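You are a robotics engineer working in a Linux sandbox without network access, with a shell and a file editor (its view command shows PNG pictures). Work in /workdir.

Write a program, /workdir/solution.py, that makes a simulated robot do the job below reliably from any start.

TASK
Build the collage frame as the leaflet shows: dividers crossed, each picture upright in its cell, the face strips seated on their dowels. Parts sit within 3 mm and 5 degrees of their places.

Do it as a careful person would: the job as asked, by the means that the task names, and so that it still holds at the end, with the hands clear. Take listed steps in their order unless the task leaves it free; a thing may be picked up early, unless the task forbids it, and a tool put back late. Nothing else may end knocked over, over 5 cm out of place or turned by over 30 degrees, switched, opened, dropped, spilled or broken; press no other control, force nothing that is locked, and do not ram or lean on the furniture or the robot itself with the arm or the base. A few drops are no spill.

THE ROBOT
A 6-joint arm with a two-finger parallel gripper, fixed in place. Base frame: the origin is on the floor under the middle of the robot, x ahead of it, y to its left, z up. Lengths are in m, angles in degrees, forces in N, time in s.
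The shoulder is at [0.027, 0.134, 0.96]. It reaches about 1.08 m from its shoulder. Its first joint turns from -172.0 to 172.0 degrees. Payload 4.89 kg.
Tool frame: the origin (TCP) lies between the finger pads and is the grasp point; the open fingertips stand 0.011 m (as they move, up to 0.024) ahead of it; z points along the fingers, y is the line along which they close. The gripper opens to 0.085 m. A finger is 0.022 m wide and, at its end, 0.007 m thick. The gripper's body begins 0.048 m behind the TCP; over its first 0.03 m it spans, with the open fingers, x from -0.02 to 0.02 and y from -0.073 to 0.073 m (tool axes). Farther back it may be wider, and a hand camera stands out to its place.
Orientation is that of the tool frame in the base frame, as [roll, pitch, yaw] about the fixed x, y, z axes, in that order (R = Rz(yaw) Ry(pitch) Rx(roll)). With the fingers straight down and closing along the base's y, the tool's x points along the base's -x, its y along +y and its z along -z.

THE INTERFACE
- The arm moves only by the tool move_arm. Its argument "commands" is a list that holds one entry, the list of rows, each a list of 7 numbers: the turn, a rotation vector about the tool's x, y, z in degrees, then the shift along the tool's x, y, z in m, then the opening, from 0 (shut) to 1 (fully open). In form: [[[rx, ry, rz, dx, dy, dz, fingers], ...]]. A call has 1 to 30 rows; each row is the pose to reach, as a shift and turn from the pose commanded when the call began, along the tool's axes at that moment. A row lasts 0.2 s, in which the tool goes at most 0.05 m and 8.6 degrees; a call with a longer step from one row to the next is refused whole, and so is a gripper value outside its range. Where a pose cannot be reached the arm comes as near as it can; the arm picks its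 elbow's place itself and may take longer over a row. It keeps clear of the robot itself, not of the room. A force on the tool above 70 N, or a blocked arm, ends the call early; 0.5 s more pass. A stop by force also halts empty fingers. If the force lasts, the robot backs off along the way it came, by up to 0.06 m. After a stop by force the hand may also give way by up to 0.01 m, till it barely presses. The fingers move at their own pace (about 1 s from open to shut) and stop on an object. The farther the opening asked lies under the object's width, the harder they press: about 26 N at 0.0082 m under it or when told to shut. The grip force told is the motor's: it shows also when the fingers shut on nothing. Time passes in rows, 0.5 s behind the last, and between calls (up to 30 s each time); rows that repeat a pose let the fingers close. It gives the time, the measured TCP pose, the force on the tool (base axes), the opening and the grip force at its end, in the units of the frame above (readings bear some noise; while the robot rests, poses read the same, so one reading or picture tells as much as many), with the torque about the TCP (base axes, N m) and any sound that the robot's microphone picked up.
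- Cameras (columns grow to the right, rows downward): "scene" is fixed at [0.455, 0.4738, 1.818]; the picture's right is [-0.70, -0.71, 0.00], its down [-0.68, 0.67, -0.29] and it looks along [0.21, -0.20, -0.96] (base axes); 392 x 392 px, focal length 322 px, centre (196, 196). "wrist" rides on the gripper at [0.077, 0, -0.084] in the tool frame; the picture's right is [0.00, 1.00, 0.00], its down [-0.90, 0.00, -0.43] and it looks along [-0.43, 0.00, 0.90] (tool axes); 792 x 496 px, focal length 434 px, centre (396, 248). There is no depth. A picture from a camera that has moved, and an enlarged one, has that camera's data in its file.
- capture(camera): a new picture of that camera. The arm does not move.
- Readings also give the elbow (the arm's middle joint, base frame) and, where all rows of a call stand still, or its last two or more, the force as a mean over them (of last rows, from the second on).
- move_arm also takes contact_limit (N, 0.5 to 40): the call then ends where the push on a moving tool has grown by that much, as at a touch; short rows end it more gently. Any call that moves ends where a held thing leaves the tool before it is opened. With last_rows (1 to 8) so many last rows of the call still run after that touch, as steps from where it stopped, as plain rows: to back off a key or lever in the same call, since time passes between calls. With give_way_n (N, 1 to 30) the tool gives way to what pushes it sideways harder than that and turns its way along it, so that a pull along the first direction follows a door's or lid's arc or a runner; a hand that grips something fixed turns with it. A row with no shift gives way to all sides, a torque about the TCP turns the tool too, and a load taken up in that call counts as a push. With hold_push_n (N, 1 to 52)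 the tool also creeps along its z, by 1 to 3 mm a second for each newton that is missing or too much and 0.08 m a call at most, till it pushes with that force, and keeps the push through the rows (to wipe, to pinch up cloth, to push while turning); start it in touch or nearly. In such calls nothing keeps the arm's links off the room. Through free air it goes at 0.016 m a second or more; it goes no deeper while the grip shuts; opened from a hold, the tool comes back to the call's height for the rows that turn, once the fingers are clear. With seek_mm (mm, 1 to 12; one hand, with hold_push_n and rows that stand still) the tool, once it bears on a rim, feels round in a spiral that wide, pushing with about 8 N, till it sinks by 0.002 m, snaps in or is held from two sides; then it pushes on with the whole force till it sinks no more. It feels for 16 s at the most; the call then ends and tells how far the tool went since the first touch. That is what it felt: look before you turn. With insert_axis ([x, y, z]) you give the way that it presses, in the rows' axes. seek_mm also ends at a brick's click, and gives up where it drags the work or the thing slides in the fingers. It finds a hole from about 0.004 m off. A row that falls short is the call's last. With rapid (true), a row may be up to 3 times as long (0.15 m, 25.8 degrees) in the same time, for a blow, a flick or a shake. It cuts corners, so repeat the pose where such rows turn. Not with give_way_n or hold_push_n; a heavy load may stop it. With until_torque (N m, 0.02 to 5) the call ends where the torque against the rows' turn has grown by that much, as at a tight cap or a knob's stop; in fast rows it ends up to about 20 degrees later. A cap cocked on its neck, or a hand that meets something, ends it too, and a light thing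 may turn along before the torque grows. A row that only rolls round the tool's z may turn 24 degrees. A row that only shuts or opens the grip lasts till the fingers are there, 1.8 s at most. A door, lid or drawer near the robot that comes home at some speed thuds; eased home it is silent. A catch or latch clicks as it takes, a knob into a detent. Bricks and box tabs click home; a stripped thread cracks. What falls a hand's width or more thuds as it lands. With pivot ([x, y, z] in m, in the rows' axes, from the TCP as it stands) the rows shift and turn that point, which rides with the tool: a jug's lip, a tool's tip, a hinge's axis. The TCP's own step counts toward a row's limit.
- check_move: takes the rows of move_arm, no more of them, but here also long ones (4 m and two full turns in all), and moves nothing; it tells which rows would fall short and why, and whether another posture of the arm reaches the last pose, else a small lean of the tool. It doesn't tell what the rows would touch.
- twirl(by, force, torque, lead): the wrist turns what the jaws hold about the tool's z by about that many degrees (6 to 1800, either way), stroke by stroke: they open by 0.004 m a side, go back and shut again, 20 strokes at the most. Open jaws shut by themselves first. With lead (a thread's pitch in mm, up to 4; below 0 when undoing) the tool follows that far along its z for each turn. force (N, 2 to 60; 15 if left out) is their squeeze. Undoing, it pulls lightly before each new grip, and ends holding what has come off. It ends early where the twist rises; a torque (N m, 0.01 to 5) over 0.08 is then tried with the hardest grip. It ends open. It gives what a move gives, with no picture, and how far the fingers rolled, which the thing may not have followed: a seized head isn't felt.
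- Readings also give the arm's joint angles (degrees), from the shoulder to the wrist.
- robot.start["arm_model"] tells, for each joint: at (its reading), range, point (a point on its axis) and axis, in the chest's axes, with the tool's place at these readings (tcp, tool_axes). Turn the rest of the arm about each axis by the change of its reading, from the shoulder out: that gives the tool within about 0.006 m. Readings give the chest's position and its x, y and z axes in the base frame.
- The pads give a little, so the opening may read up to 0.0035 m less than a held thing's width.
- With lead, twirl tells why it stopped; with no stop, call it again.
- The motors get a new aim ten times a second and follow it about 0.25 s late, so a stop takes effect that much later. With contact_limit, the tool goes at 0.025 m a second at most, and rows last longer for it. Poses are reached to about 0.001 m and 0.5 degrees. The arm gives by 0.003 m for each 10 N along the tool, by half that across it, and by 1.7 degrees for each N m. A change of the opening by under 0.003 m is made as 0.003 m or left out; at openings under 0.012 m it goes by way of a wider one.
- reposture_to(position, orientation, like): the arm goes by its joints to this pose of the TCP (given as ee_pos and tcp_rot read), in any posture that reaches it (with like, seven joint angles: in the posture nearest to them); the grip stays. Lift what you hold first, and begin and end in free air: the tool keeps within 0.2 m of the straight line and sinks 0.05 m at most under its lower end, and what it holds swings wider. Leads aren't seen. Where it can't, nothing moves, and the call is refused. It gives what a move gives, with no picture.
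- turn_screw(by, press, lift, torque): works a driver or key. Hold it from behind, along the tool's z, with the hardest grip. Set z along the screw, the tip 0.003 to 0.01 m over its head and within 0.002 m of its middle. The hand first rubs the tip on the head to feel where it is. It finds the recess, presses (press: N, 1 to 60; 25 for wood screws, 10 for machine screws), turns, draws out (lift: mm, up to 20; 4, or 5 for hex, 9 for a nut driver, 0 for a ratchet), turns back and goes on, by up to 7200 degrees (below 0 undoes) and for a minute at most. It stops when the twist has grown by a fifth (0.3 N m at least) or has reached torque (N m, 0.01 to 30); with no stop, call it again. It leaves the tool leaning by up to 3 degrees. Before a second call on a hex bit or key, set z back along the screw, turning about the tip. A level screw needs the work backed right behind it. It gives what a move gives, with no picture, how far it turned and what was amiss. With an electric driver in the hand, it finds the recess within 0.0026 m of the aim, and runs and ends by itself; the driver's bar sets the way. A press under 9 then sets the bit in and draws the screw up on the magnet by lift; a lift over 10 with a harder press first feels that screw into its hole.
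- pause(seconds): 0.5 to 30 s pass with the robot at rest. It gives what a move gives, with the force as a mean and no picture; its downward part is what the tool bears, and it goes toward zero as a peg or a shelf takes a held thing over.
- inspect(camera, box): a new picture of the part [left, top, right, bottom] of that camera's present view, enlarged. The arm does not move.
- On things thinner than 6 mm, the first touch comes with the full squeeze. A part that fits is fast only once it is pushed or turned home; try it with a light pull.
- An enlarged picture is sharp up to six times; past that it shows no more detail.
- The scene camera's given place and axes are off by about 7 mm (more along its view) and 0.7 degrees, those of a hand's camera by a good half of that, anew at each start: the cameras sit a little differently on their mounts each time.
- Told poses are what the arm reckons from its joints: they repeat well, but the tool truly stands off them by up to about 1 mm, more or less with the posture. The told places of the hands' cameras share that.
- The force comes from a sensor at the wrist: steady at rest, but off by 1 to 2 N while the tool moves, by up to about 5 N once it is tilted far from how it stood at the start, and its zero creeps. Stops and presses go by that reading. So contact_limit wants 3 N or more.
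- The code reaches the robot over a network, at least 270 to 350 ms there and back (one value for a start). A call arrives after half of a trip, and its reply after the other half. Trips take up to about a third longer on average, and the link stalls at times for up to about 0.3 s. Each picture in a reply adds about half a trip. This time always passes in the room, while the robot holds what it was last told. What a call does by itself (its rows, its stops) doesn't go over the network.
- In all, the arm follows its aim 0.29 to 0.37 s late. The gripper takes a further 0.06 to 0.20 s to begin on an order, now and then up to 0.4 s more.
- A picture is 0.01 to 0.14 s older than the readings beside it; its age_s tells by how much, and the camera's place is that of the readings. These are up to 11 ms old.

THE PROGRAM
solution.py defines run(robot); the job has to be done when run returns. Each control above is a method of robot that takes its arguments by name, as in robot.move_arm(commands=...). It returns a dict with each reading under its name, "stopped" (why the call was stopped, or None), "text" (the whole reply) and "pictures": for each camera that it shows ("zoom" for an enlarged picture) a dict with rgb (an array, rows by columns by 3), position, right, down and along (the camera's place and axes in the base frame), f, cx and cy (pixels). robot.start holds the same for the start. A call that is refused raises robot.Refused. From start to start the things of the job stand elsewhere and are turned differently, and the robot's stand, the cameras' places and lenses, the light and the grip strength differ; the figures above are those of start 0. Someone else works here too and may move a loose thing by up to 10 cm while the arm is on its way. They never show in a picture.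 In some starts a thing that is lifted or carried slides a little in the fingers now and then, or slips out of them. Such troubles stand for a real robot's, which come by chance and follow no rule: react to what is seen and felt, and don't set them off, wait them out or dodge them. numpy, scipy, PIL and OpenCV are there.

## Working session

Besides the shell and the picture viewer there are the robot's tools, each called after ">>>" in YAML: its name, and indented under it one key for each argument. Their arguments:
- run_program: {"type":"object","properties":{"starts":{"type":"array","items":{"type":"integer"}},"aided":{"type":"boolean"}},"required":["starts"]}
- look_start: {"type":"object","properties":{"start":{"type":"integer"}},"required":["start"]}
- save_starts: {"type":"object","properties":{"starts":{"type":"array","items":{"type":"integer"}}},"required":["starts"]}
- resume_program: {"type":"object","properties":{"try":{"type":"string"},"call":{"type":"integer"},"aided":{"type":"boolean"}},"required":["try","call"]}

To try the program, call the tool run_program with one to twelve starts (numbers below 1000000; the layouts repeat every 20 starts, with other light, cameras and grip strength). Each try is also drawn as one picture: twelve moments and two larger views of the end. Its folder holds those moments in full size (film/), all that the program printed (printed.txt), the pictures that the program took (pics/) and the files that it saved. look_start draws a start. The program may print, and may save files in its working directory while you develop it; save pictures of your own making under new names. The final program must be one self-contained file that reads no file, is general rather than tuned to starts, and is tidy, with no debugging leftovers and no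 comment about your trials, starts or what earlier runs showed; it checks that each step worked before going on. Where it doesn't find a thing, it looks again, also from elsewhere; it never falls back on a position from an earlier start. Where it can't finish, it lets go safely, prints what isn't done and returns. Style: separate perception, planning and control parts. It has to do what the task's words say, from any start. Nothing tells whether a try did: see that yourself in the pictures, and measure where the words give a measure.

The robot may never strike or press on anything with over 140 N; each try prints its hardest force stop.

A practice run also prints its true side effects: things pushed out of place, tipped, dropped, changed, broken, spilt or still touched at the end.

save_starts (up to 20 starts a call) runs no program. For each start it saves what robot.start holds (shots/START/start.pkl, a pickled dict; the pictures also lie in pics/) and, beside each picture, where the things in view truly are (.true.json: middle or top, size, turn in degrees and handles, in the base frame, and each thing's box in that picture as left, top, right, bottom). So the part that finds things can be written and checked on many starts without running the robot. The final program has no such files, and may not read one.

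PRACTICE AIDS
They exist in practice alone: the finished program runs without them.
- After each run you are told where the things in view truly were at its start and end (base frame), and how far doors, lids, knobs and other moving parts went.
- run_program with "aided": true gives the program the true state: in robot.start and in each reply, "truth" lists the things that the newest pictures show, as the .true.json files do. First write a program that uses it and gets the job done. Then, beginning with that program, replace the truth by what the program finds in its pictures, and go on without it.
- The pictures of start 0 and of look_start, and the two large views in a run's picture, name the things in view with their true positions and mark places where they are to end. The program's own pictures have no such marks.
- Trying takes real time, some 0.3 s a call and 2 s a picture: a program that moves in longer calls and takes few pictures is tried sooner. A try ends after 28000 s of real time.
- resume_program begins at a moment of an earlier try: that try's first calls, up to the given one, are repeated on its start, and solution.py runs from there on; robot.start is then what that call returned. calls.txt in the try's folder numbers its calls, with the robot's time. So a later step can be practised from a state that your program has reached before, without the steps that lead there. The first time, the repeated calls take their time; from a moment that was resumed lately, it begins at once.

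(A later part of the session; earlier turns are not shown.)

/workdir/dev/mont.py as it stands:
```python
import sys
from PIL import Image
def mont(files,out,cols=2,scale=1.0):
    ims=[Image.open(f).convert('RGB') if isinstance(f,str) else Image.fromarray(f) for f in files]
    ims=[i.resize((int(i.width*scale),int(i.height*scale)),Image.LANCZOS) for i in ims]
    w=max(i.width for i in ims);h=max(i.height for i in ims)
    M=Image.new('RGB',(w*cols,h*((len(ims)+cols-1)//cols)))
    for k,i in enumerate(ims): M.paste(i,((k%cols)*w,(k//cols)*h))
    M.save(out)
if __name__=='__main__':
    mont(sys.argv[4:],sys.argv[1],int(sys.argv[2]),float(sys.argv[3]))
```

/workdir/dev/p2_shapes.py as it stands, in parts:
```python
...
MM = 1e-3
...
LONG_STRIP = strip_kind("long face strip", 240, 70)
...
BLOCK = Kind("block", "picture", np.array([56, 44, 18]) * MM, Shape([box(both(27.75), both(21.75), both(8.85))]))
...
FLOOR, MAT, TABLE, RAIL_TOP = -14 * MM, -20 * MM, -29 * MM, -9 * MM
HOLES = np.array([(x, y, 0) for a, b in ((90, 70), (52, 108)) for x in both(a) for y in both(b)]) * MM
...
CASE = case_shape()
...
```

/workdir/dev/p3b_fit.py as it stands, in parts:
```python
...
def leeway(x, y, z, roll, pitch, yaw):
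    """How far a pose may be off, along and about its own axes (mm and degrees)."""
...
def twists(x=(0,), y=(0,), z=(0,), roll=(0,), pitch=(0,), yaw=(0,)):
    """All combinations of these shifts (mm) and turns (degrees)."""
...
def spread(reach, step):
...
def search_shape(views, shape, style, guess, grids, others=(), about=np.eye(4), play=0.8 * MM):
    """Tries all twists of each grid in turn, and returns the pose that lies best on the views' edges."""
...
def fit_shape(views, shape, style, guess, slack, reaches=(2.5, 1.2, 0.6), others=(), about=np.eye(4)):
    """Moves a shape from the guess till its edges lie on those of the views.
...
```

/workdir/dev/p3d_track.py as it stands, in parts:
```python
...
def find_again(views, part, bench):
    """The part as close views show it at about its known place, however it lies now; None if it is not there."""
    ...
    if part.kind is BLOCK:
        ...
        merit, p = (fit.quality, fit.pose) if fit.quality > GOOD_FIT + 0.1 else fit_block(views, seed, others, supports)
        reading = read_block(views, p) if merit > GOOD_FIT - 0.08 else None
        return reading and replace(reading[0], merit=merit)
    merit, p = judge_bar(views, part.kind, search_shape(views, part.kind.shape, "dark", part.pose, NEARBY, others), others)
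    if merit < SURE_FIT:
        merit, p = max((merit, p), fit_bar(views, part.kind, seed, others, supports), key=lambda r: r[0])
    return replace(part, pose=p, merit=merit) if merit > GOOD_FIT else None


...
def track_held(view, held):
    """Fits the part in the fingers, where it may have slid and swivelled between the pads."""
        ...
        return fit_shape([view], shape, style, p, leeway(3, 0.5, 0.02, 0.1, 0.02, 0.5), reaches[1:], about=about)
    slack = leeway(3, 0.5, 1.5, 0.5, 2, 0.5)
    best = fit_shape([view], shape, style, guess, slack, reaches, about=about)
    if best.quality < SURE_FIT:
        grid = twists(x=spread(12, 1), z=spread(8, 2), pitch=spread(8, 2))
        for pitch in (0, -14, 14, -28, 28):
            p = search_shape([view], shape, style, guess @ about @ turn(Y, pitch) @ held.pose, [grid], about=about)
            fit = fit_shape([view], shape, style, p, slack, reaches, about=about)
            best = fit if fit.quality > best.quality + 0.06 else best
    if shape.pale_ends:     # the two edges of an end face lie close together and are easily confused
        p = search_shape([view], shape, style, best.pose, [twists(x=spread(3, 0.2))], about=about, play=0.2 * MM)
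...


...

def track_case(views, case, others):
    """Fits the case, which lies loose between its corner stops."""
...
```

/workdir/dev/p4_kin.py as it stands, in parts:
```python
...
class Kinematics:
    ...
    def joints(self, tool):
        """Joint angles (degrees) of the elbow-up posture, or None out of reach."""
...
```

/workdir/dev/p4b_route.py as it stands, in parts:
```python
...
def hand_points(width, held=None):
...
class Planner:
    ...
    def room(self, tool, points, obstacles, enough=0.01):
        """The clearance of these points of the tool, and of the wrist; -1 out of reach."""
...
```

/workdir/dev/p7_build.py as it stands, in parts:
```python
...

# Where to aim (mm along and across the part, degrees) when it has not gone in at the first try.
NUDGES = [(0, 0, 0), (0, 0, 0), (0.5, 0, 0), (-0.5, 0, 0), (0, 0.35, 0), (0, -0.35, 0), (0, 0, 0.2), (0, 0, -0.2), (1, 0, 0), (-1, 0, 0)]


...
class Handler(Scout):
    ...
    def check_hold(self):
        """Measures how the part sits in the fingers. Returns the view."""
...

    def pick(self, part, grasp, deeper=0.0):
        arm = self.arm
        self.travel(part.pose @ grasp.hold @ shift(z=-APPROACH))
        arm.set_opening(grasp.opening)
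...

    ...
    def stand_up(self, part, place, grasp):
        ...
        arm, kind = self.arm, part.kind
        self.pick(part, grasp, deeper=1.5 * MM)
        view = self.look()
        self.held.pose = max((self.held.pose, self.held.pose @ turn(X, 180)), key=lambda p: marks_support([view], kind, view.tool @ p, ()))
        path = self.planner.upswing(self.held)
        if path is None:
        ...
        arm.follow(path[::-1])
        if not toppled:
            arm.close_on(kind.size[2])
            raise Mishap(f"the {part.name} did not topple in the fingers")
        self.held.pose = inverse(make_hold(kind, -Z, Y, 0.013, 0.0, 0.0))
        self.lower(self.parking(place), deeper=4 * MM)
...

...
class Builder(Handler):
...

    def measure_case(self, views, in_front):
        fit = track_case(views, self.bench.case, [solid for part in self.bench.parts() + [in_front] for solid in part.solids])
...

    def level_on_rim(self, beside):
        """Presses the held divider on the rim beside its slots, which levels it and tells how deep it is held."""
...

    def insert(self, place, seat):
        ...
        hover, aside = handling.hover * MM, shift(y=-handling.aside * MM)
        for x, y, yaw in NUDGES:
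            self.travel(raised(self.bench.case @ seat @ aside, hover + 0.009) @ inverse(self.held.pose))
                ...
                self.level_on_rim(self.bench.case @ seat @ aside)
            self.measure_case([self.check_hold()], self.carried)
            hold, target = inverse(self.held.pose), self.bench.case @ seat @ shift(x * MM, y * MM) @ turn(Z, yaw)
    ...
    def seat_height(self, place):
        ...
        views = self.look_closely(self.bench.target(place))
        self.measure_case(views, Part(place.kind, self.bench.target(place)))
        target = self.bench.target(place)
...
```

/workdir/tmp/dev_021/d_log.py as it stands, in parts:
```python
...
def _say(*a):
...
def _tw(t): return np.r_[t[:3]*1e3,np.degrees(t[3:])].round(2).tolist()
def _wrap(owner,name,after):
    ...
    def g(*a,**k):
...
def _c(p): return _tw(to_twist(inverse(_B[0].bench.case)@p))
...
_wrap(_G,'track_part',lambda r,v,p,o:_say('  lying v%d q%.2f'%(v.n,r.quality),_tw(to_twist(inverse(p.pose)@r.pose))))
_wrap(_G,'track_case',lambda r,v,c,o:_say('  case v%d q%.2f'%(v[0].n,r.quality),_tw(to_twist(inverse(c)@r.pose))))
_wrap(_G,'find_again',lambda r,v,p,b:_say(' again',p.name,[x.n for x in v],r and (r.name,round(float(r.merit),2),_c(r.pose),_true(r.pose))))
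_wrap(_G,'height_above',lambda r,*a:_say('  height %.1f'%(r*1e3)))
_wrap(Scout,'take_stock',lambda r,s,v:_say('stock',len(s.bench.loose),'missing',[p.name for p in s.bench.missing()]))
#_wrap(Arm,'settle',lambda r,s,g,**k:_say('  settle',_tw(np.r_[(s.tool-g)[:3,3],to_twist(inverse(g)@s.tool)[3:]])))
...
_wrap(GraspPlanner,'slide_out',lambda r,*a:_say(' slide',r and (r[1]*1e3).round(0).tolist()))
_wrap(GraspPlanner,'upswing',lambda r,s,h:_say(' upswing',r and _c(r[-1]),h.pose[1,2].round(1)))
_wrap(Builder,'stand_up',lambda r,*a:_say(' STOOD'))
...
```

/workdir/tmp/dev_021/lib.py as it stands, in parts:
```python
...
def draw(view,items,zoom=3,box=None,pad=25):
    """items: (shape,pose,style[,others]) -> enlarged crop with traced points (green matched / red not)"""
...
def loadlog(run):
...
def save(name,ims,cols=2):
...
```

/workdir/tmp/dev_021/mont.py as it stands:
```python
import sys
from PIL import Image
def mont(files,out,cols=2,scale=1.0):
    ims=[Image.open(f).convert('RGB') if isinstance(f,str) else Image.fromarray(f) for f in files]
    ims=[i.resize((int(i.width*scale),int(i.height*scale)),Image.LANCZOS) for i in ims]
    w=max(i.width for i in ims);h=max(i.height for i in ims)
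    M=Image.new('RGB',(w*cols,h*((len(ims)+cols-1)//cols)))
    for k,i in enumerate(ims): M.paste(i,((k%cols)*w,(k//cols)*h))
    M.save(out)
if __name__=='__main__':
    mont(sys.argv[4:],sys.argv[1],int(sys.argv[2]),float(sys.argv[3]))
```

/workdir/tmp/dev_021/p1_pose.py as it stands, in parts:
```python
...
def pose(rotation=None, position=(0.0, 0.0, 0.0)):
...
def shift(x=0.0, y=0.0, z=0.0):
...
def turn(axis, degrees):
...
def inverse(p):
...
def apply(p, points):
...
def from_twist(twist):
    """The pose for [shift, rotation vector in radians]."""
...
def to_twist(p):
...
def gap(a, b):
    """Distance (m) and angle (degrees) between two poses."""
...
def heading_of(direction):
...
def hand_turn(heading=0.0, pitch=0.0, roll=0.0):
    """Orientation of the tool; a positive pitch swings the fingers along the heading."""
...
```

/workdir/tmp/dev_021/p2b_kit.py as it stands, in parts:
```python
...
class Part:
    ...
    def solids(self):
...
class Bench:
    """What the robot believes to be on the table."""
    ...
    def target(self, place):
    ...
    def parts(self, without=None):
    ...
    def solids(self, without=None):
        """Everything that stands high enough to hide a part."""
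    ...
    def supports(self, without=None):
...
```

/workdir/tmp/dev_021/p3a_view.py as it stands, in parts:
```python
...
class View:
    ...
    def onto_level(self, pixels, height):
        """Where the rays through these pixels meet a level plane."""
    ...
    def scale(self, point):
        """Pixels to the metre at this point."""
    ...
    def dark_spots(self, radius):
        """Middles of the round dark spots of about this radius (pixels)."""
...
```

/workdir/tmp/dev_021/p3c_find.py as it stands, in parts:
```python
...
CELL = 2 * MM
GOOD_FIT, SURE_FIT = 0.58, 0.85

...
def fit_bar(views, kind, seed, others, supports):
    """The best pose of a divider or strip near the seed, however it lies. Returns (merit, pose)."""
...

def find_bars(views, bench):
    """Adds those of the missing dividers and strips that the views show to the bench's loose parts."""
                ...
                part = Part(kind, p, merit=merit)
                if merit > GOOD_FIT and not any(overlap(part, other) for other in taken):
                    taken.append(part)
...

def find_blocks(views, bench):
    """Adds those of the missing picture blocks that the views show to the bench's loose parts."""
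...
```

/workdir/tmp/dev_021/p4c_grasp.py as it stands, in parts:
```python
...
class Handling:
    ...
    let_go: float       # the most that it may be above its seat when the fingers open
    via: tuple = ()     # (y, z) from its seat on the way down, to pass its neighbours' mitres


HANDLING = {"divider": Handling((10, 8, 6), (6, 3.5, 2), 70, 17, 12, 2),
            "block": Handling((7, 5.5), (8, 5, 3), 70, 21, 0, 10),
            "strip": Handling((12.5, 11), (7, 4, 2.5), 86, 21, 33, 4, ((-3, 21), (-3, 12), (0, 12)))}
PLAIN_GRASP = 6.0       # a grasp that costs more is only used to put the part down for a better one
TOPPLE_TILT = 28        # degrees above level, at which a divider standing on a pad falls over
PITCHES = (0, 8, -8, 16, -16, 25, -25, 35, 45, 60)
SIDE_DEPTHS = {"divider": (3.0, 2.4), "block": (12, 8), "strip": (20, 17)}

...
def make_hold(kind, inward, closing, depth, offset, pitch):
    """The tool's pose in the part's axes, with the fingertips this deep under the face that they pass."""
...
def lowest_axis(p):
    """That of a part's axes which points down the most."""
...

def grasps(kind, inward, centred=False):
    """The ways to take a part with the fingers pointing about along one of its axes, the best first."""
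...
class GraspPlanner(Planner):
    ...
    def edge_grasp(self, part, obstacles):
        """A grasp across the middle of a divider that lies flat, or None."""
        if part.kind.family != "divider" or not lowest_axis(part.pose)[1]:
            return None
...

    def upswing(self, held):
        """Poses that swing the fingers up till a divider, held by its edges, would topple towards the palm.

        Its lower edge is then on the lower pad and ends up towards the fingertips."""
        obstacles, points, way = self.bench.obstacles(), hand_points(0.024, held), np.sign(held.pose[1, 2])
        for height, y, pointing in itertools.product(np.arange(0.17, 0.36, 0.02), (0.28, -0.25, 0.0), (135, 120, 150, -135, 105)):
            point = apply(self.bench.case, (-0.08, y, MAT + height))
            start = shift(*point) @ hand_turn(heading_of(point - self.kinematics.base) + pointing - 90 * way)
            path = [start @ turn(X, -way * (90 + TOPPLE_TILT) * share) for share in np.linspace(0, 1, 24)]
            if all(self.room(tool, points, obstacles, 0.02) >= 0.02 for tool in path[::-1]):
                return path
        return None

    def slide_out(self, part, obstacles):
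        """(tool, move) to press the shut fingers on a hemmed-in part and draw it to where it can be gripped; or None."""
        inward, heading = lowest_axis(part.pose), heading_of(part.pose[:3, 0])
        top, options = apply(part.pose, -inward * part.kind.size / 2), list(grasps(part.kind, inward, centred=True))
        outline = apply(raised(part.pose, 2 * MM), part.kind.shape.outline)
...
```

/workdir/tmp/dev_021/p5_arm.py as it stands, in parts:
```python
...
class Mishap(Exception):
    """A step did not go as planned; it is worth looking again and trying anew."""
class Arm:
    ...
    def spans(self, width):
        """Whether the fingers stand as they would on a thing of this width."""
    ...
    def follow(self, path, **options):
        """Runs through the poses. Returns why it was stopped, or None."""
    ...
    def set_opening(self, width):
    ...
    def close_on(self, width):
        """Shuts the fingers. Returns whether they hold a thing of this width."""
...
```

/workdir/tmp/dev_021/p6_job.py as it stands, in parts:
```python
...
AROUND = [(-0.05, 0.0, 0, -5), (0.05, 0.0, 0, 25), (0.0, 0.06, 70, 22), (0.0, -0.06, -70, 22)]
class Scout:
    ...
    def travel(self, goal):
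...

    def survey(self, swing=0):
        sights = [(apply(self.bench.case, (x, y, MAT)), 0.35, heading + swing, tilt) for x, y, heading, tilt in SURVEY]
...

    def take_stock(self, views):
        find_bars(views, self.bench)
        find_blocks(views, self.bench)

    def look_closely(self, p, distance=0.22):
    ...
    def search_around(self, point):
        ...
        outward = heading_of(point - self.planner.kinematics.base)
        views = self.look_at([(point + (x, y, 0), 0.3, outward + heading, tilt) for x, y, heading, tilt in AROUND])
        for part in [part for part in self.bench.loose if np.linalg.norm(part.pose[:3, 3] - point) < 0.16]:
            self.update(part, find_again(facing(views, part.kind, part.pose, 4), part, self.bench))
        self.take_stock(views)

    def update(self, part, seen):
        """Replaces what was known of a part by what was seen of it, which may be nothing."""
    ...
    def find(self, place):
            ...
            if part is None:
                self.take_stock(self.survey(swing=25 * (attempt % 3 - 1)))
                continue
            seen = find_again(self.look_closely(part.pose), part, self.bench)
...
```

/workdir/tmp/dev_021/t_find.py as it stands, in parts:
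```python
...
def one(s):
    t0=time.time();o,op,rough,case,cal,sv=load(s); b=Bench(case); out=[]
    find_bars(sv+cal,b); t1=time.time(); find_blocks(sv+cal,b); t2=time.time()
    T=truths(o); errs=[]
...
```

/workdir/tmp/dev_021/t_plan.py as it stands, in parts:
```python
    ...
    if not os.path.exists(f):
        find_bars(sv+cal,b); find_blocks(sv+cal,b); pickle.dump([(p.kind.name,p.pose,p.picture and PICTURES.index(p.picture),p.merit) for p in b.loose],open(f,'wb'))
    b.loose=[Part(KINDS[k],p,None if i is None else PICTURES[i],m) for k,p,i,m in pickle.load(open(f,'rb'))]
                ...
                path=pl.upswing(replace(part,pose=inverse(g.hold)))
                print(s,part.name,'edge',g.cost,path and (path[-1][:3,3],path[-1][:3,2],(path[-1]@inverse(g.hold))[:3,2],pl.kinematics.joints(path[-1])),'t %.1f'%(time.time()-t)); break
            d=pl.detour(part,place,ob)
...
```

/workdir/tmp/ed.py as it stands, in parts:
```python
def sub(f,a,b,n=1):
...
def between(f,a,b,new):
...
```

```bash
cd /workdir; cat > tmp/e1.py <<'E'
exec(open('/workdir/tmp/ed.py').read())
sub('p4c_grasp.py','''TOPPLE_TILT = 28        # degrees above level, at which a divider standing on a pad falls over
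''','''TOPPLE_TILTS = (18, 21, 25)     # degrees above level that tip over a divider standing on a pad
RESTING_TILT = 7                # at which it neither tips nor slides
''')
sub('p4c_grasp.py','"divider": (3.0, 2.4), "block"','"divider": (6, 4.5, 3.0, 2.4), "block"')
between('p4c_grasp.py','    def upswing(','    def slide_out','''    def upswing(self, held):
        """How to swing the fingers up till a divider, held by its edges, would topple towards the palm; or None.

        Gives a function for the tool's pose at a tilt above level. The divider's lower edge comes onto the lower pad."""
        obstacles, points, way = self.bench.obstacles(), hand_points(0.024, held), np.sign(held.pose[1, 2])
        for height, y, pointing in itertools.product(np.arange(0.17, 0.36, 0.02), (0.28, -0.25, 0.0), (135, 120, 150, -135, 105)):
            point = apply(self.bench.case, (-0.08, y, MAT + height))
            start = shift(*point) @ hand_turn(heading_of(point - self.kinematics.base) + pointing - 90 * way)

            def tilted(tilt):
                return start @ turn(X, -way * (90 + tilt))

            if all(self.room(tilted(tilt), points, obstacles, 0.02) >= 0.02 for tilt in range(max(TOPPLE_TILTS), -91, -5)):
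                return tilted
        return None

''')
between('p7_build.py','''        path = self.planner.upswing(self.held)''','''        if not toppled:''','''        tilted = self.planner.upswing(self.held)
        if tilted is None:
            raise Mishap(f"found no room to turn the {part.name}")
        path = [tilted(tilt) for tilt in np.linspace(-90, RESTING_TILT, 20)]
        self.travel(path[0])
        arm.follow(path)
        for peak in TOPPLE_TILTS:
            arm.set_opening(kind.size[2] + 4 * MM)
            arm.follow([tilted(peak - short) for short in (11, 7, 4, 2, 1, 0, 0, 6, 12)] + path[-1:] * 2)
            toppled = arm.close_on(kind.size[1])
            if toppled or not arm.spans(kind.size[2]):
                break
        arm.follow(path[::-1])
''')
sub('p7_build.py','make_hold(kind, -Z, Y, 0.013, 0.0, 0.0)','make_hold(kind, -Z, Y, 0.014, 0.0, 0.0)')
sub('p7_build.py','self.pick(part, grasp, deeper=1.5 * MM)','self.pick(part, grasp)')
sub('p7_build.py','''    def pick(self, part, grasp, deeper=0.0):
        arm = self.arm
''','''    def pick(self, part, grasp):
        arm, deeper = self.arm, 1.5 * MM if lies_flat(part) else 0.0
''')
sub('p4c_grasp.py','''def grasps(kind, inward''','''def lies_flat(part):
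    """Whether it is a divider that lies on one of its faces."""
    return part.kind.family == "divider" and lowest_axis(part.pose)[1] != 0


def grasps(kind, inward''')
sub('p4c_grasp.py','''if part.kind.family != "divider" or not lowest_axis(part.pose)[1]:''','''if not lies_flat(part):''')
sub('d_log.py',"r and _c(r[-1])","r and _c(r(0))")
E
python3 tmp/e1.py; sed -n '/\[5[0-9] /,/\[108 /p' runs/021_start11/events.txt | cut -c1-150 | grep -v "height\|lying"|head -32;  sed -n '/\[40[0-9] /,/\[448 /p' runs/021_start11/events.txt | cut -c1-150| grep -v "height\|lying" | head -24
```

```text
[50 119s]  again long divider [22, 23] ('long divider', 0.89, [-154.98, 96.29, -13.18, 0.76, 0.97, 91.39], 'TRUE d[0.4, -0.6, 0.7] dyaw -0.5 tilt 0/1.
[50 119s] PICK long divider cost 0.0 open 16 [24.5, 0.0, 21.48, 0.0, 0.0, 180.0]
[54 131s]   feel False [0.2, -0.4, -0.2] [0.7, -0.5, 0.4]
[57 136s]   held v25 q0.84 [0.29, -0.01, 0.0, 0.0, 0.0, 0.11] w4.1 at [-154.33, 96.25, 11.68] TRUE d[-0.3, -0.5, 0.8] dyaw -0.1 tilt 1/1.0
[59 145s]   feel True [0.5, 0.5, 4.3] [0.6, -0.6, 0.9]
[60 147s]   levelled [-24.22, -0.06, 20.8]
[61 147s]   held v26 q0.84 [0.06, -0.02, -0.0, 0.0, 0.0, 0.0] w4.1 at [12.87, 0.2, 16.86] TRUE d[0.4, 0.2, 0.6] dyaw 0.1 tilt 0/0.2
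[61 147s]   case v26 q0.99 [-0.26, -0.53, -0.05, 0.02, -0.01, -0.03]
[66 163s]   line_up False [2.5, 1.9, 1.2, 1.3, 0.5]
[67 166s]   feel True [0.8, -0.1, 5.0] [0.3, -0.3, 0.6]
[70 173s]   feel True [0.6, 0.2, 4.8] [0.3, -0.4, 0.4]
[71 174s]   levelled [-24.15, -0.09, 20.48]
[72 174s]   held v27 q0.80 [0.07, 0.01, -0.0, 0.0, 0.0, -0.01] w4.1 at [13.25, 0.12, 16.46] TRUE d[0.3, -0.1, 1.0] dyaw 0.0 tilt 0/0.4
[72 174s]   case v27 q0.99 [0.36, -0.06, -0.02, 0.01, 0.03, 0.07]
[78 194s]   line_up False [2.9, 2.0, 2.7, 1.5, 1.5, 0.9]
[79 197s]   feel True [0.5, -0.3, 5.1] [0.3, -0.5, 0.8]
[82 203s]   feel True [0.2, 1.0, 4.7] [0.3, -0.6, 0.3]
[83 205s]   levelled [-24.07, -0.08, 19.97]
[84 205s]   held v28 q0.77 [0.01, 0.01, -0.0, 0.0, 0.0, -0.03] w4.1 at [12.84, 0.86, 16.7] TRUE d[0.3, 0.2, 0.8] dyaw -0.2 tilt 0/0.4
[84 205s]   case v28 q1.00 [0.12, 0.27, 0.01, 0.04, 0.02, 0.03]
[86 211s]   line_up False [1.3, 0.4]
[87 214s]   feel True [0.2, 0.1, 9.0] [0.3, -0.6, 1.0]
[90 220s]   feel True [0.6, -0.6, 5.1] [0.4, -0.2, 0.9]
[91 222s]   levelled [-24.05, -0.06, 20.41]
[92 222s]   held v29 q0.84 [-0.09, -0.05, 0.0, 0.0, -0.0, 0.02] w4.1 at [13.24, -0.17, 16.7] TRUE d[-0.2, -0.1, 0.8] dyaw -0.2 tilt 0/0.9
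[92 222s]   case v29 q0.99 [0.12, -0.1, 0.14, -0.0, -0.03, 0.08]
[93 225s]   line_up False [0.6]
[94 228s]   feel True [0.6, -0.2, 4.3] [0.4, -0.6, 0.5]
[97 235s]   feel True [0.6, 0.6, 3.9] [0.2, -0.9, 0.7]
[98 236s]   levelled [-24.13, -0.12, 19.07]
[99 236s]   held v30 q0.76 [0.1, 0.2, -0.0, 0.01, 0.0, -0.13] w4.1 at [12.91, 0.51, 16.9] TRUE d[-0.0, 0.3, 0.5] dyaw -0.3 tilt 0/0.5
[99 236s]   case v30 q0.99 [0.23, 0.09, -0.05, 0.03, -0.02, 0.06]
[404 935s]  again purple picture [103, 104] ('purple picture', 0.8, [-30.99, -199.05, -10.25, -1.38, 2.92, -167.82], 'TRUE d[-0.2, -0.3, -0.0] dyaw 0.
[404 935s] PICK purple picture cost 0.0 open 72 [0.0, 0.0, 21.97, 0.0, 0.0, 90.0]
[408 944s]   feel False [-0.7, -0.0, -0.2] [0.9, -0.3, 0.0]
[411 949s]   held v106 q0.72 [0.44, 0.07, -0.21, -0.06, 0.02, 0.06] w55.9 at [-31.55, -198.63, 14.51] TRUE d[0.5, -0.8, -0.8] dyaw -0.3 tilt 0/2.1
[413 954s]   held v107 q0.74 [-0.3, -0.01, 4.1, 0.02, 0.84, 0.01] w55.9 at [-49.22, 61.75, 20.24] TRUE d[0.2, -0.1, -0.1] dyaw -0.2 tilt 2/0.7
[413 954s]   case v107 q0.86 [0.26, 0.4, 0.4, 0.0, 0.0, 0.04]
[416 963s]   line_up False [2.2, 2.6, 1.0]
[417 966s]   feel False [0.0, 0.0, 1.6] [0.7, -1.1, 3.8]
[424 978s]   case v108 q0.99 [-0.09, -0.39, 0.06, 0.04, -0.01, -0.04]
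[424 978s]   seat v108 q0.83 [0.01, 0.37, 0.28, 1.69, -0.04, 0.1] TRUE d[-0.3, 0.4, 0.3] dyaw -0.3 tilt 0/1.9
[424 978s] SEATED purple picture
[429 988s]  again brown picture [110, 111] ('brown picture', 0.8, [-210.57, -156.26, -12.34, -22.66, -1.28, 177.95], 'TRUE d[0.4, 0.6, 0.5] dyaw -0.5 
[429 988s] PICK brown picture cost 0.0 open 72 [0.0, 0.0, 21.97, 0.0, 0.0, 90.0]
[434 1002s]   feel False [0.3, -0.1, 0.0] [0.0, 0.4, -0.3]
[437 1007s]   held v113 q0.77 [0.01, 0.08, -0.09, -0.06, 0.56, 0.09] w55.9 at [-210.41, -155.76, 12.8] TRUE d[0.3, 0.1, 0.3] dyaw -0.4 tilt 15/15.0
[439 1013s]   held v114 q0.55 [0.07, 0.12, -0.29, -0.1, 0.99, 0.14] w55.9 at [-49.67, 0.01, 25.4] TRUE d[1.2, -0.3, -0.8] dyaw 0.0 tilt 2/0.7
[439 1013s]   case v114 q0.90 [-0.05, 0.25, 0.06, -0.02, 0.0, 0.05]
[444 1028s]   line_up False [1.3, 2.2, 1.6, 1.4, 1.0]
[445 1031s]   feel True [0.0, 0.4, 4.1] [-0.2, 0.1, -0.2]
[448 1035s]   held v115 q0.61 [7.47, 0.01, -4.85, -0.0, -33.95, 0.04] w55.9 at [-44.74, 0.16, 33.43] TRUE d[-3.6, -0.7, -8.9] dyaw -0.3 tilt 3/34.5
```

```bash
cd /workdir; cat > tmp/a.py <<'E'
exec(open('/workdir/dev/lib.py').read())
L,op,V=loadlog('021_start11')
ims=[]
for k in (113,114,115,107):
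    v=V[k]; f=fit_shape([v],BLOCK.shape,'colour',v.tool@v.held.pose,leeway(3, 0.5, 1.5, 0.5, 2, 0.5),(2,1,.5,.3),about=inverse(v.held.pose)); print(f.quality,len(f.hits))
    ims.append(draw(v,[(BLOCK.shape,f.pose,'colour')],zoom=2,box=(200,150,600,440)))
save('a',ims,2)
E
python3 tmp/a.py; grep -h "held v.*w5[56]" runs/02[01]_start*/events.txt | sed 's/.* q\([0-9.]*\) .*/\1/' | sort | uniq -c | awk '{printf "%s:%s ",$2,$1}'
```

```text
0.7731829635370688 66
0.5536304476928007 66
0.48203249136475695 66
0.2568410080123075 68
0.53:1 0.54:1 0.55:2 0.56:1 0.61:1 0.66:1 0.67:3 0.68:1 0.69:1 0.70:2 0.71:1 0.72:1 0.74:1 0.75:1 0.77:3 0.79:1 0.80:5 0.81:2 0.82:2 0.83:1 0.84:1 0.85:2 0.86:3 0.87:3 0.88:2 0.89:7 0.90:3 0.91:6 0.92:1 0.93:1 0.94:2 0.95:1 0.97:1 
```

View /workdir/tmp/a.png

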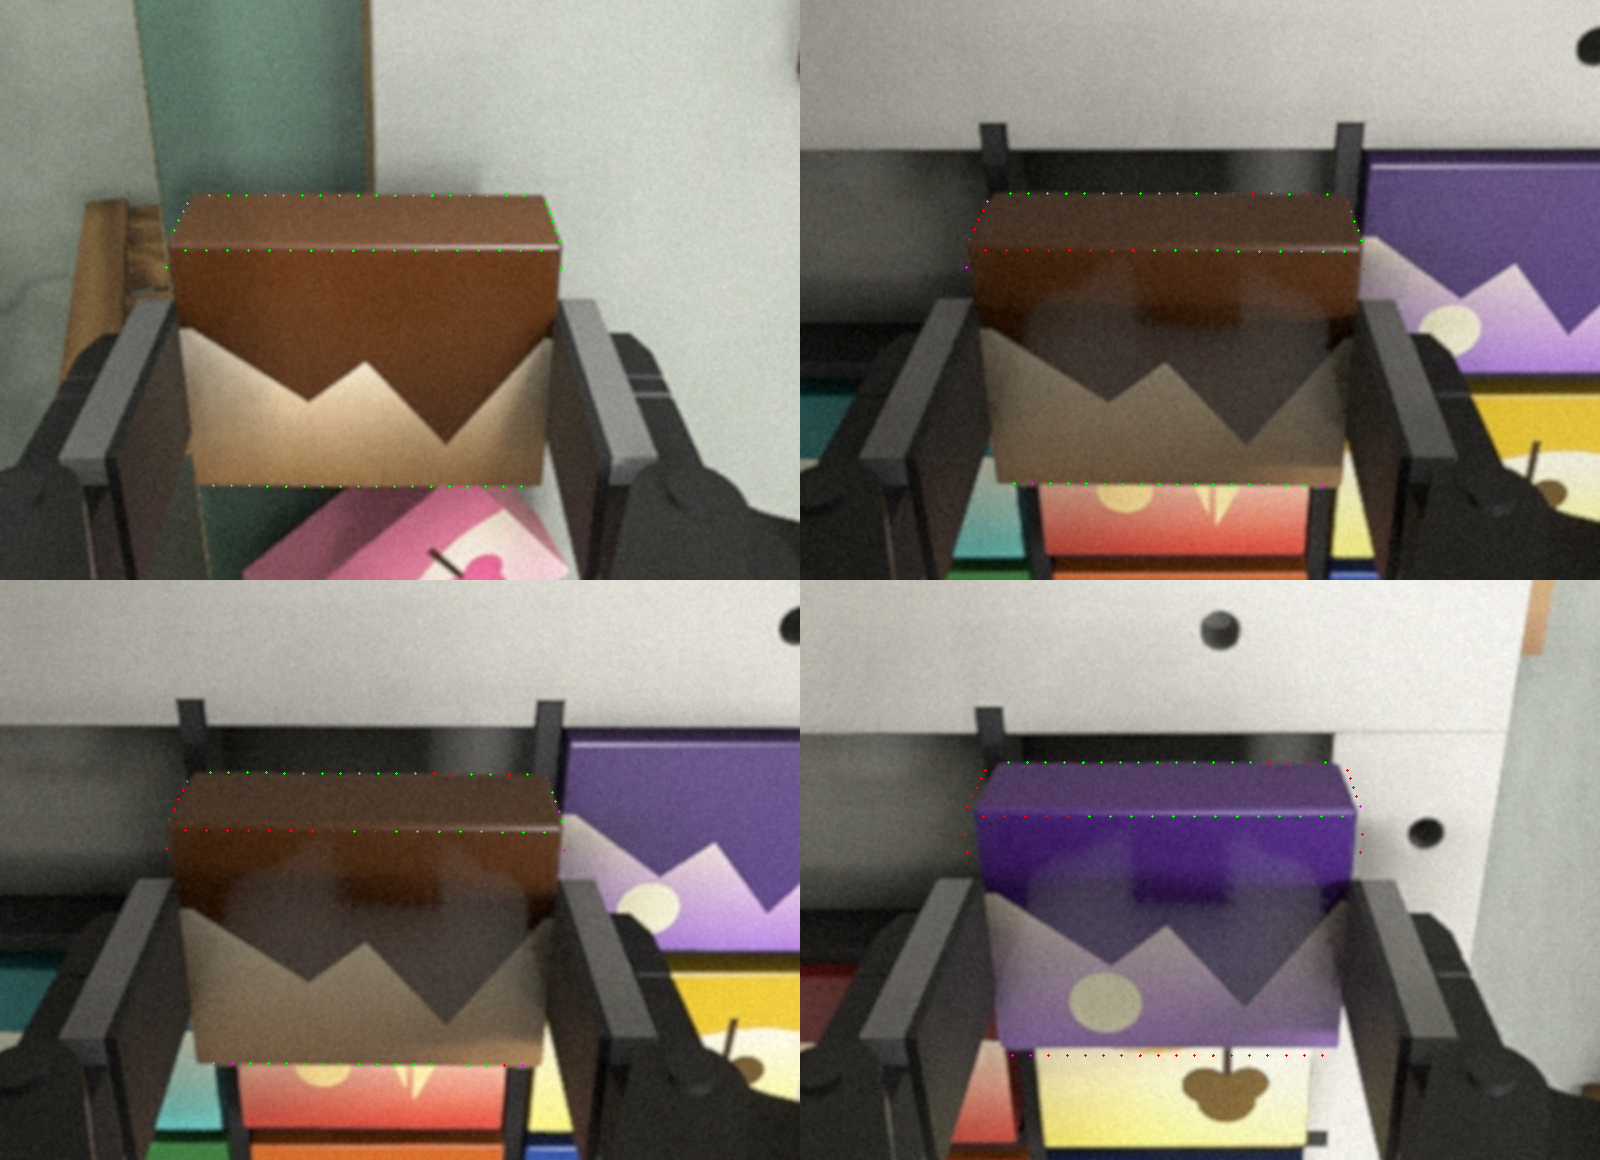

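```bash
cd /workdir; cat > tmp/e1.py <<'E'
exec(open('/workdir/tmp/ed.py').read())
sub('p3d_track.py','''        for pitch in (0, -14, 14, -28, 28):
            p = search_shape([view], shape, style, guess @ about @ turn(Y, pitch) @ held.pose, [grid], about=about)
            fit = fit_shape([view], shape, style, p, slack, reaches, about=about)
            best = fit if fit.quality > best.quality + 0.06 else best
''','''        starts = [search_shape([view], shape, style, guess @ about @ turn(Y, pitch) @ held.pose, [grid], about=about)
                  for pitch in (0, -14, 14, -28, 28)]
        rival = max((fit_shape([view], shape, style, p, slack, reaches, about=about) for p in starts), key=plausibility)
        best = rival if plausibility(rival) > plausibility(best) + 0.04 else best
''')
sub('p3d_track.py','''    slack = leeway(3, 0.5, 1.5, 0.5, 2, 0.5)
''','''
    def plausibility(fit):
        return fit.quality - gap(guess, fit.pose)[1] / 150

    slack = leeway(3, 0.5, 1.5, 0.5, 2, 0.5)
''')
between('p3d_track.py','def track_case(',None,'''def track_case(views, bench, in_front=()):
    """The pose of the case, which lies loose between its corner stops on a loose mat; None if the views do not tell."""
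    def others(p):
        return [solid for part in [*replace(bench, case=p).parts(), *in_front] for solid in part.solids]

    far = (twists(x=spread(42, 1.5), y=spread(42, 1.5), yaw=spread(4, 1)), twists(x=spread(2, 0.5), y=spread(2, 0.5), yaw=spread(1, 0.25)))
    for grids, least in (((), 0.5), (far, 0.68)):
        p = search_shape(views, CASE, "light", bench.case, grids, others(bench.case)) if grids else bench.case
        fit = fit_shape(views, CASE, "light", p, leeway(1.5, 1.5, 1, 0.15, 0.15, 0.7), (2.5, 1.2, 0.6, 0.4), others(p))
        if fit.quality > least and fit.matched > 40:
            return fit.pose
    return None


''')
between('p7_build.py','    def measure_case(','    def level_on_rim','')
sub('p7_build.py','self.measure_case([self.check_hold()], self.carried)','self.measure_case([self.check_hold()], [self.carried])')
sub('p7_build.py','self.measure_case(views, Part(place.kind, self.bench.target(place)))','self.measure_case(views, [Part(place.kind, self.bench.target(place))])')
sub('p6_job.py','''    def survey(self, swing=0):''','''    def measure_case(self, views, in_front=()):
        case = track_case(views, self.bench, in_front)
        if case is not None:
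            self.bench.case = case

    def survey(self, swing=0):''')
sub('p6_job.py','''    def take_stock(self, views):
        find_bars(views, self.bench)
        find_blocks(views, self.bench)
''','''    def take_stock(self, views, least=GOOD_FIT):
        find_bars(views, self.bench, least)
        find_blocks(views, self.bench, least - 0.08)
''')
sub('p6_job.py','''                self.take_stock(self.survey(swing=25 * (attempt % 3 - 1)))
''','''                views = self.survey(swing=25 * (attempt % 3 - 1))
                self.measure_case(views)
                self.take_stock(views, FAINT_FIT)
''')
sub('p6_job.py','''        self.take_stock(views)

''','''        self.take_stock(views, (FAINT_FIT + GOOD_FIT) / 2)

''')
sub('p3c_find.py','GOOD_FIT, SURE_FIT = 0.58, 0.85','FAINT_FIT, GOOD_FIT, SURE_FIT = 0.42, 0.58, 0.85')
sub('p3c_find.py','def find_bars(views, bench):','def find_bars(views, bench, least):')
sub('p3c_find.py','if merit > GOOD_FIT and not any','if merit > least and not any')
sub('p3c_find.py','def find_blocks(views, bench):','def find_blocks(views, bench, least):')
sub('p3c_find.py','if merit > GOOD_FIT - 0.08 else None','if merit > least else None')
sub('p3d_track.py','''    if merit < SURE_FIT:
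        merit, p = max((merit, p), fit_bar(views, part.kind, seed, others, supports), key=lambda r: r[0])
''','''    for yaw in (0, -6, 6, -12, 12):
        if merit < (SURE_FIT if yaw == 0 else GOOD_FIT + 0.15):
            merit, p = max((merit, p), fit_bar(views, part.kind, seed @ turn(Z, yaw), others, supports), key=lambda r: r[0])
''')
# nudges in units of each family's play
sub('p7_build.py','''# Where to aim (mm along and across the part, degrees) when it has not gone in at the first try.
NUDGES = [(0, 0, 0), (0, 0, 0), (0.5, 0, 0), (-0.5, 0, 0), (0, 0.35, 0), (0, -0.35, 0), (0, 0, 0.2), (0, 0, -0.2), (1, 0, 0), (-1, 0, 0)]
''','''# Where to aim (mm along and across a divider, degrees) when it has not gone in at the first try.
NUDGES = np.array([(0, 0, 0), (0, 0, 0), (0.5, 0, 0), (-0.5, 0, 0), (0, 0.35, 0), (0, -0.35, 0),
                   (0, 0, 0.2), (0, 0, -0.2), (1, 0, 0), (-1, 0, 0)])
''')
sub('p7_build.py','for x, y, yaw in NUDGES:','for x, y, yaw in NUDGES * handling.looseness:')
sub('p4c_grasp.py','''    via: tuple = () ''','''    looseness: float    # its play in its seat, as a multiple of a divider's
    via: tuple = () ''')
sub('p4c_grasp.py','70, 17, 12, 2)','70, 17, 12, 2, 1.0)')
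sub('p4c_grasp.py','70, 21, 0, 10)','70, 21, 0, 10, 1.7)')
sub('p4c_grasp.py','86, 21, 33, 4, (','86, 21, 33, 4, 2.0, (')
sub('d_log.py',"""_wrap(_G,'track_case',lambda r,v,c,o:_say('  case v%d q%.2f'%(v[0].n,r.quality),_tw(to_twist(inverse(c)@r.pose))))""","""_wrap(_G,'track_case',lambda r,v,b,o=():_say('  case v%d'%v[0].n,r if r is None else _tw(to_twist(inverse(b.case)@r))))""")
sub('d_log.py',"lambda r,s,v:_say('stock'","lambda r,s,v,*a:_say('stock'")
sub('t_find.py','find_bars(sv+cal,b)','find_bars(sv+cal,b,GOOD_FIT)'); sub('t_find.py','find_blocks(sv+cal,b)','find_blocks(sv+cal,b,GOOD_FIT-.08)')
sub('t_plan.py','find_bars(sv+cal,b); find_blocks(sv+cal,b)','find_bars(sv+cal,b,GOOD_FIT); find_blocks(sv+cal,b,GOOD_FIT-.08)')
sub('t_plan.py',"path and (path[-1][:3,3],path[-1][:3,2],(path[-1]@inverse(g.hold))[:3,2],pl.kinematics.joints(path[-1]))","path and path(0)[:3,3]")
E
python3 tmp/e1.py; cat > tmp/a.py <<'E'
exec(open('/workdir/dev/lib.py').read())
L,op,V=loadlog('021_start11')
for k in (251,276,294):
    v=V[k]; b=Bench(v.case)
    for pl in b.places: pl.filled=True
    b.places[-4 if (inverse(v.case)@v.tool)[0,3]>0 else -3].filled=False
    t=time.time(); r=track_case([v],b,[Part(v.held.kind,v.tool@v.held.pose)]); print(r if r is None else to_twist(inverse(v.case)@r)/leeway(1,1,1,1,1,1),time.time()-t)
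for k in (114,115,107):
    v=V[k]; f=track_held(v,v.held); print(f.quality,to_twist(inverse(v.tool)@f.pose@inverse(v.held.pose))/leeway(1,1,1,1,1,1))
b=Bench(V[177].case); p=Part(LONG_STRIP,b.case@from_twist(np.array([0.0, 356.0, 7.24, 0.0, 151.81, 96.71])*leeway(1,1,1,1,1,1))); b.loose=[p]
r=find_again(V[177:179],p,b); print(r and (r.merit,to_twist(inverse(b.case)@r.pose)/leeway(1,1,1,1,1,1)))
E
python3 tmp/a.py; ls runs/0[01][0189]_start*/out.pkl | wc -l; (time python3 dev/t_find.py 0 1 2 3 5 7 10 11 12 13 15 16 18 19) 2>&1 | cut -c1-150
```

```text
None 0.13927602767944336
None 0.09328842163085938
None 0.09455704689025879
0.5536304476928007 [ 0.0672  0.1231 -0.2908 -0.1039  0.9944  0.1357]
0.48203249136475695 [ 0.0157  0.0181 -0.2022 -0.0433  0.2711  0.074 ]
0.7424120063729899 [-0.2993 -0.0078  4.1043  0.0172  0.8408  0.0069]
None
24
Still running in the background as job /tmp/bash_jobs.1000/ddac5a76a554 (pid 5236).
```

```bash
cd /workdir; cat > tmp/a.py <<'E'
exec(open('/workdir/dev/lib.py').read())
L,op,V=loadlog('021_start11')
ims=[]
for k in (251,276):
    v=V[k]; b=Bench(v.case)
    for pl in b.places: pl.filled=True
    b.places[-4 if (inverse(v.case)@v.tool)[0,3]>0 else -3].filled=False
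    oth=lambda c:[s for p in replace(b,case=c).parts()+[Part(v.held.kind,v.tool@v.held.pose)] for s in p.solids]
    far = (twists(x=spread(42, 1.5), y=spread(42, 1.5), yaw=spread(4, 1)), twists(x=spread(2, 0.5), y=spread(2, 0.5), yaw=spread(1, 0.25)))
    p=search_shape([v],CASE,'light',v.case,far,oth(v.case)); print(to_twist(inverse(v.case)@p)/leeway(1,1,1,1,1,1))
    ims+=[draw(v,[(CASE,c,'light',oth(c))],zoom=1,box=(0,0,792,496)) for c in (v.case,p)]
save('a',ims,2)
b=Bench(V[177].case); p=Part(LONG_STRIP,b.case@from_twist(np.array([0.0, 356.0, 7.24, 0.0, 151.81, 96.71])*leeway(1,1,1,1,1,1))); b.loose=[p]
seed = shift(*p.pose[:3, 3]) @ turn(Z, heading_of(p.pose[:3, 0]))
for yaw in (0,-6,6):
  for y in (0,12,-12):
    m,q=fit_bar(V[177:179],LONG_STRIP,seed@turn(Z,yaw)@shift(y=y*MM),b.solids(p),b.supports(p)); print(yaw,y,round(m,2),to_twist(inverse(b.case)@q)/leeway(1,1,1,1,1,1))
E
python3 tmp/a.py; cat /tmp/bash_jobs.1000/ddac5a76a554/stdout | tail -n +8
```

```text
[-7.  31.   0.   0.   0.  -1.5]
[ 39.5  -18.     0.     0.     0.     0.25]
0 0 0.1 [  -0.5722  343.9973   -5.5875   -2.5772 -174.5777   10.7821]
0 12 0.11 [  3.2639 334.7562   3.5904  -0.1143   4.6327  -4.2857]
0 -12 0.09 [ 10.417  357.9148  14.4511   4.6995 -55.2394 165.3531]
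-6 0 0.22 [ -4.7045 342.248   -0.6847   7.9703 130.2314 117.4112]
-6 12 0.68 [ -0.6908 342.1811   6.8154   7.2878 126.1427 121.2793]
-6 -12 0.16 [  -0.3571  356.7022   18.7113 -152.8222    9.2911   -1.9821]
6 0 0.02 [  -0.1132  347.5909    2.5513    6.9521 -179.6644   -6.4826]
6 12 0.03 [  -0.6207  343.267    -2.0692    5.9323 -174.6217   31.7833]
6 -12 0.01 [  -7.0345  353.2406   -1.2493 -158.1167   -4.743    -2.8791]
24
```

View /workdir/tmp/a.png

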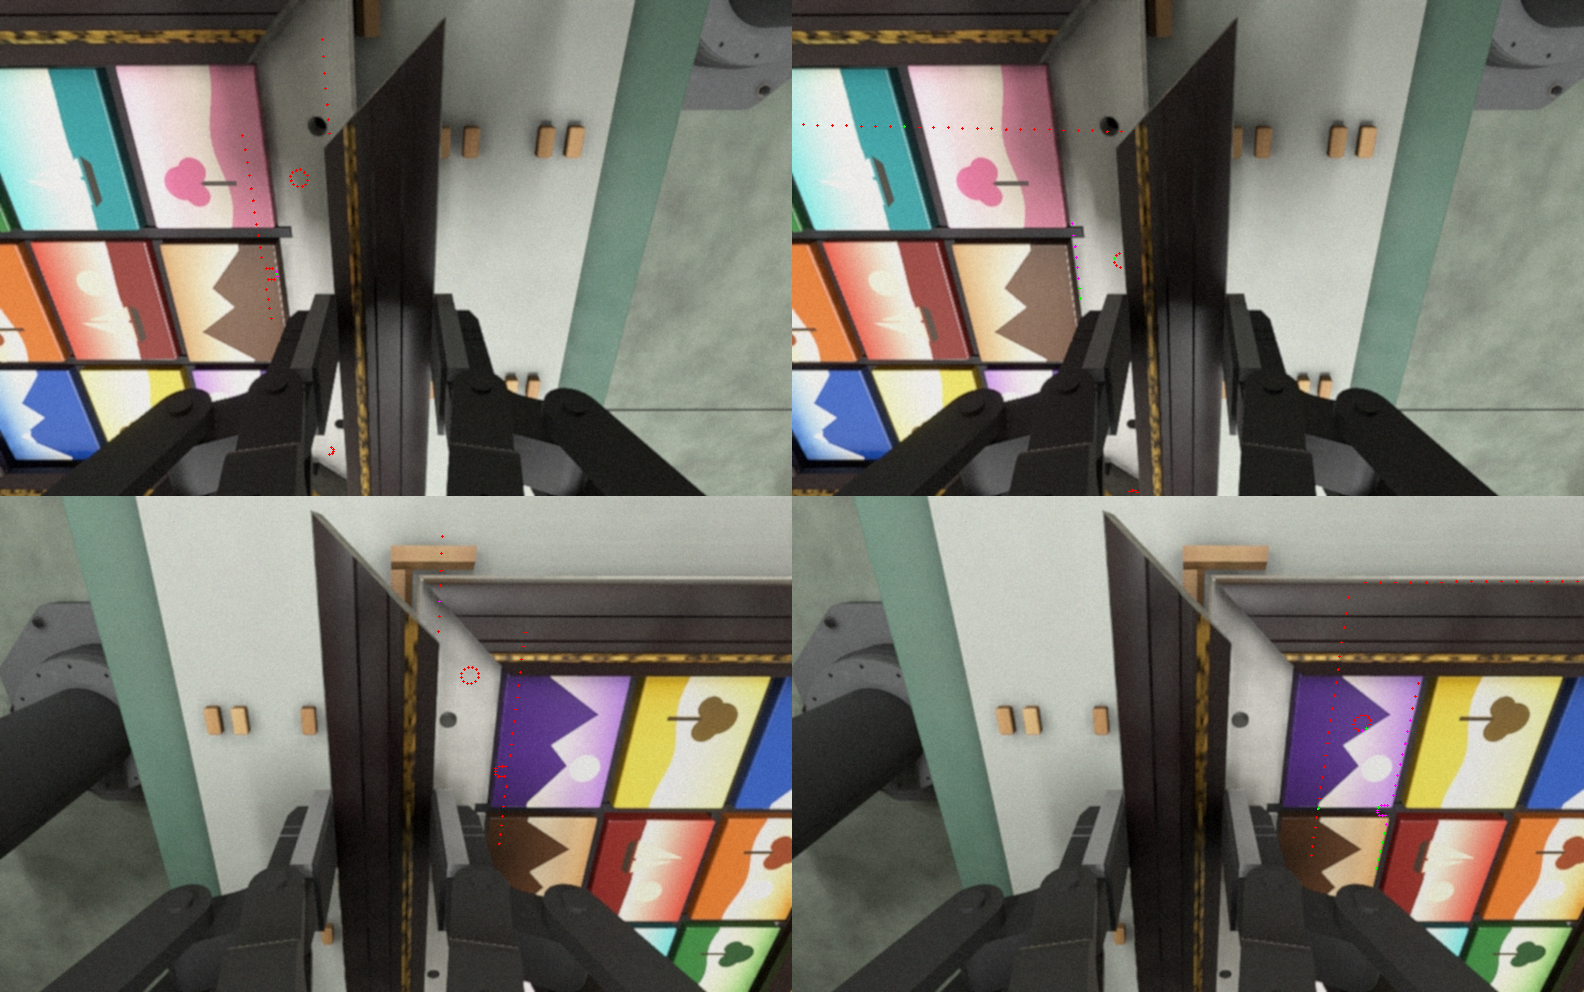

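```bash
cd /workdir; cat > tmp/e1.py <<'E'
exec(open('/workdir/tmp/ed.py').read())
between('p3d_track.py','def track_case(',None,'''def track_case(views, bench, in_front=()):
    """The pose of the case, which lies loose between its corner stops on a loose mat; None if the views do not tell."""
    def fitted(p):
        others = [solid for part in [*replace(bench, case=p).parts(), *in_front] for solid in part.solids]
        return fit_shape(views, CASE, "light", p, leeway(1.5, 1.5, 1, 0.15, 0.15, 0.7), (2.5, 1.2, 0.6, 0.4), others)

    fit = fitted(bench.case)
    if fit.quality > 0.5 and fit.matched > 40:
        return fit.pose
    # It may have been pushed along: each round dark spot near one of its holes is tried as that hole.
    middle = bench.case[:3, 3]
    spots = [spot for view in views[:2] for spot in view.onto_level(view.dark_spots(3.2 * MM * view.scale(middle)), middle[2])]
    fits = [fitted(shift(*spot) @ turn(Z, yaw) @ shift(*-hole) @ bench.case) for spot in spots
            for hole in apply(bench.case, HOLES) if np.linalg.norm(spot - hole) < 0.05 for yaw in (0, -2, 2)]
    fit = max(fits, key=lambda f: f.quality * f.matched, default=fit)
    return fit.pose if fit.quality > 0.65 and fit.matched > 30 else None


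''')
sub('p3d_track.py','''    for yaw in (0, -6, 6, -12, 12):
        if merit < (SURE_FIT if yaw == 0 else GOOD_FIT + 0.15):
            merit, p = max((merit, p), fit_bar(views, part.kind, seed @ turn(Z, yaw), others, supports), key=lambda r: r[0])
''','''    if merit < SURE_FIT:
        merit, p = max((merit, p), fit_bar(views, part.kind, seed, others, supports), key=lambda r: r[0])
''')
E
python3 tmp/e1.py; cat > tmp/a.py <<'E'
exec(open('/workdir/dev/lib.py').read())
L,op,V=loadlog('021_start11')
for k in (251,253,276,294,312):
    v=V[k]; b=Bench(v.case)
    for pl in b.places: pl.filled=True
    b.places[-4 if (inverse(v.case)@v.tool)[0,3]>0 else -3].filled=False
    t=time.time(); r=track_case([v],b,[Part(v.held.kind,v.tool@v.held.pose)]); print(r if r is None else to_twist(inverse(v.case)@r)/leeway(1,1,1,1,1,1),time.time()-t)
E
python3 tmp/a.py;  cat /tmp/bash_jobs.1000/ddac5a76a554/stdout | tail -n +8; ps aux | grep t_find | head
```

```text
[ -8.122  -18.2632   0.0911  -0.0014   0.0003  -0.0323] 0.4212663173675537
[ -7.8916 -18.0713   0.1525   0.0025   0.0027  -0.0357] 0.4222872257232666
[ -7.1028 -16.4246   0.3023  -0.0025   0.0058  -0.0558] 0.19472551345825195
None 0.17993807792663574
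None 0.14021086692810059
24
agent     5309  0.0  0.0   4320  2680 ?        S    01:31   0:00 grep t_find
```

```bash
cd /workdir; cat > tmp/e1.py <<'E'
exec(open('/workdir/tmp/ed.py').read())
sub('p6_job.py','''for x, y, heading, tilt in AROUND])
''','''for x, y, heading, tilt in AROUND])
        self.measure_case(views)
''')
E
python3 tmp/e1.py
```

```text
(no output)
```

```bash
cat /tmp/bash_jobs.1000/ddac5a76a554/stdout | tail -n +9; cd /workdir; grep -n "measure_case" dev/p6_job.py
```

```text
0 n=17 rough=True med 1.3 minmerit [0.94, 0.87, 0.7] t 128 5
1 n=17 rough=True med 0.9 minmerit [0.95, 0.94, 0.62] t 129 5
2 n=17 rough=True med 1.7 minmerit [0.88, 0.78, 0.65] t 123 5
3 n=17 rough=True med 1.2 minmerit [0.88, 0.94, 0.67] t 122 6
5 n=17 rough=True med 1.4 minmerit [0.89, 0.95, 0.73] t 110 6
7 n=17 rough=True med 1.9 minmerit [0.98, 0.94, 0.7] t 113 5
10 n=16 rough=True med 0.9 minmerit [0.93, 0.93, 0.74] t 122 7
   MISSED picture block [0.57, -0.188, 0.758] 0
11 n=17 rough=True med 0.9 minmerit [0.77, 0.92, 0.65] t 127 9
12 n=17 rough=True med 1.6 minmerit [0.98, 0.79, 0.77] t 136 7
13 n=16 rough=True med 1.4 minmerit [0.93, 0.89, 0.81] t 134 7
   short face strip m0.93 long face strip [0.787, 0.579, 0.764] tilt0 e[-49.4 -70.8   1.1] dyaw -8.9 dtilt 1.4
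   MISSED picture block [0.826, -0.271, 0.756] 16
15 n=17 rough=True med 1.5 minmerit [0.64, 0.93, 0.71] t 122 5
   long face strip m0.64 long face strip [0.82, 0.702, 0.756] tilt28 e[0.5 1.1 0.2] dyaw -0.5 dtilt -5.3
16 n=17 rough=True med 1.2 minmerit [0.97, 0.87, 0.72] t 113 6
   short divider m0.87 short divider [0.5, 0.435, 0.748] tilt102 e[ 0.5 -1.1 -0.6] dyaw -0.2 dtilt -19.9
18 n=17 rough=True med 1.6 minmerit [0.99, 0.85, 0.75] t 113 6
19 n=17 rough=True med 1.5 minmerit [0.95, 0.93, 0.64] t 117 4

real	14m56.669s
user	29m4.635s
sys	0m1.305s
60:    def measure_case(self, views, in_front=()):
83:        self.measure_case(views)
106:                self.measure_case(views)
```

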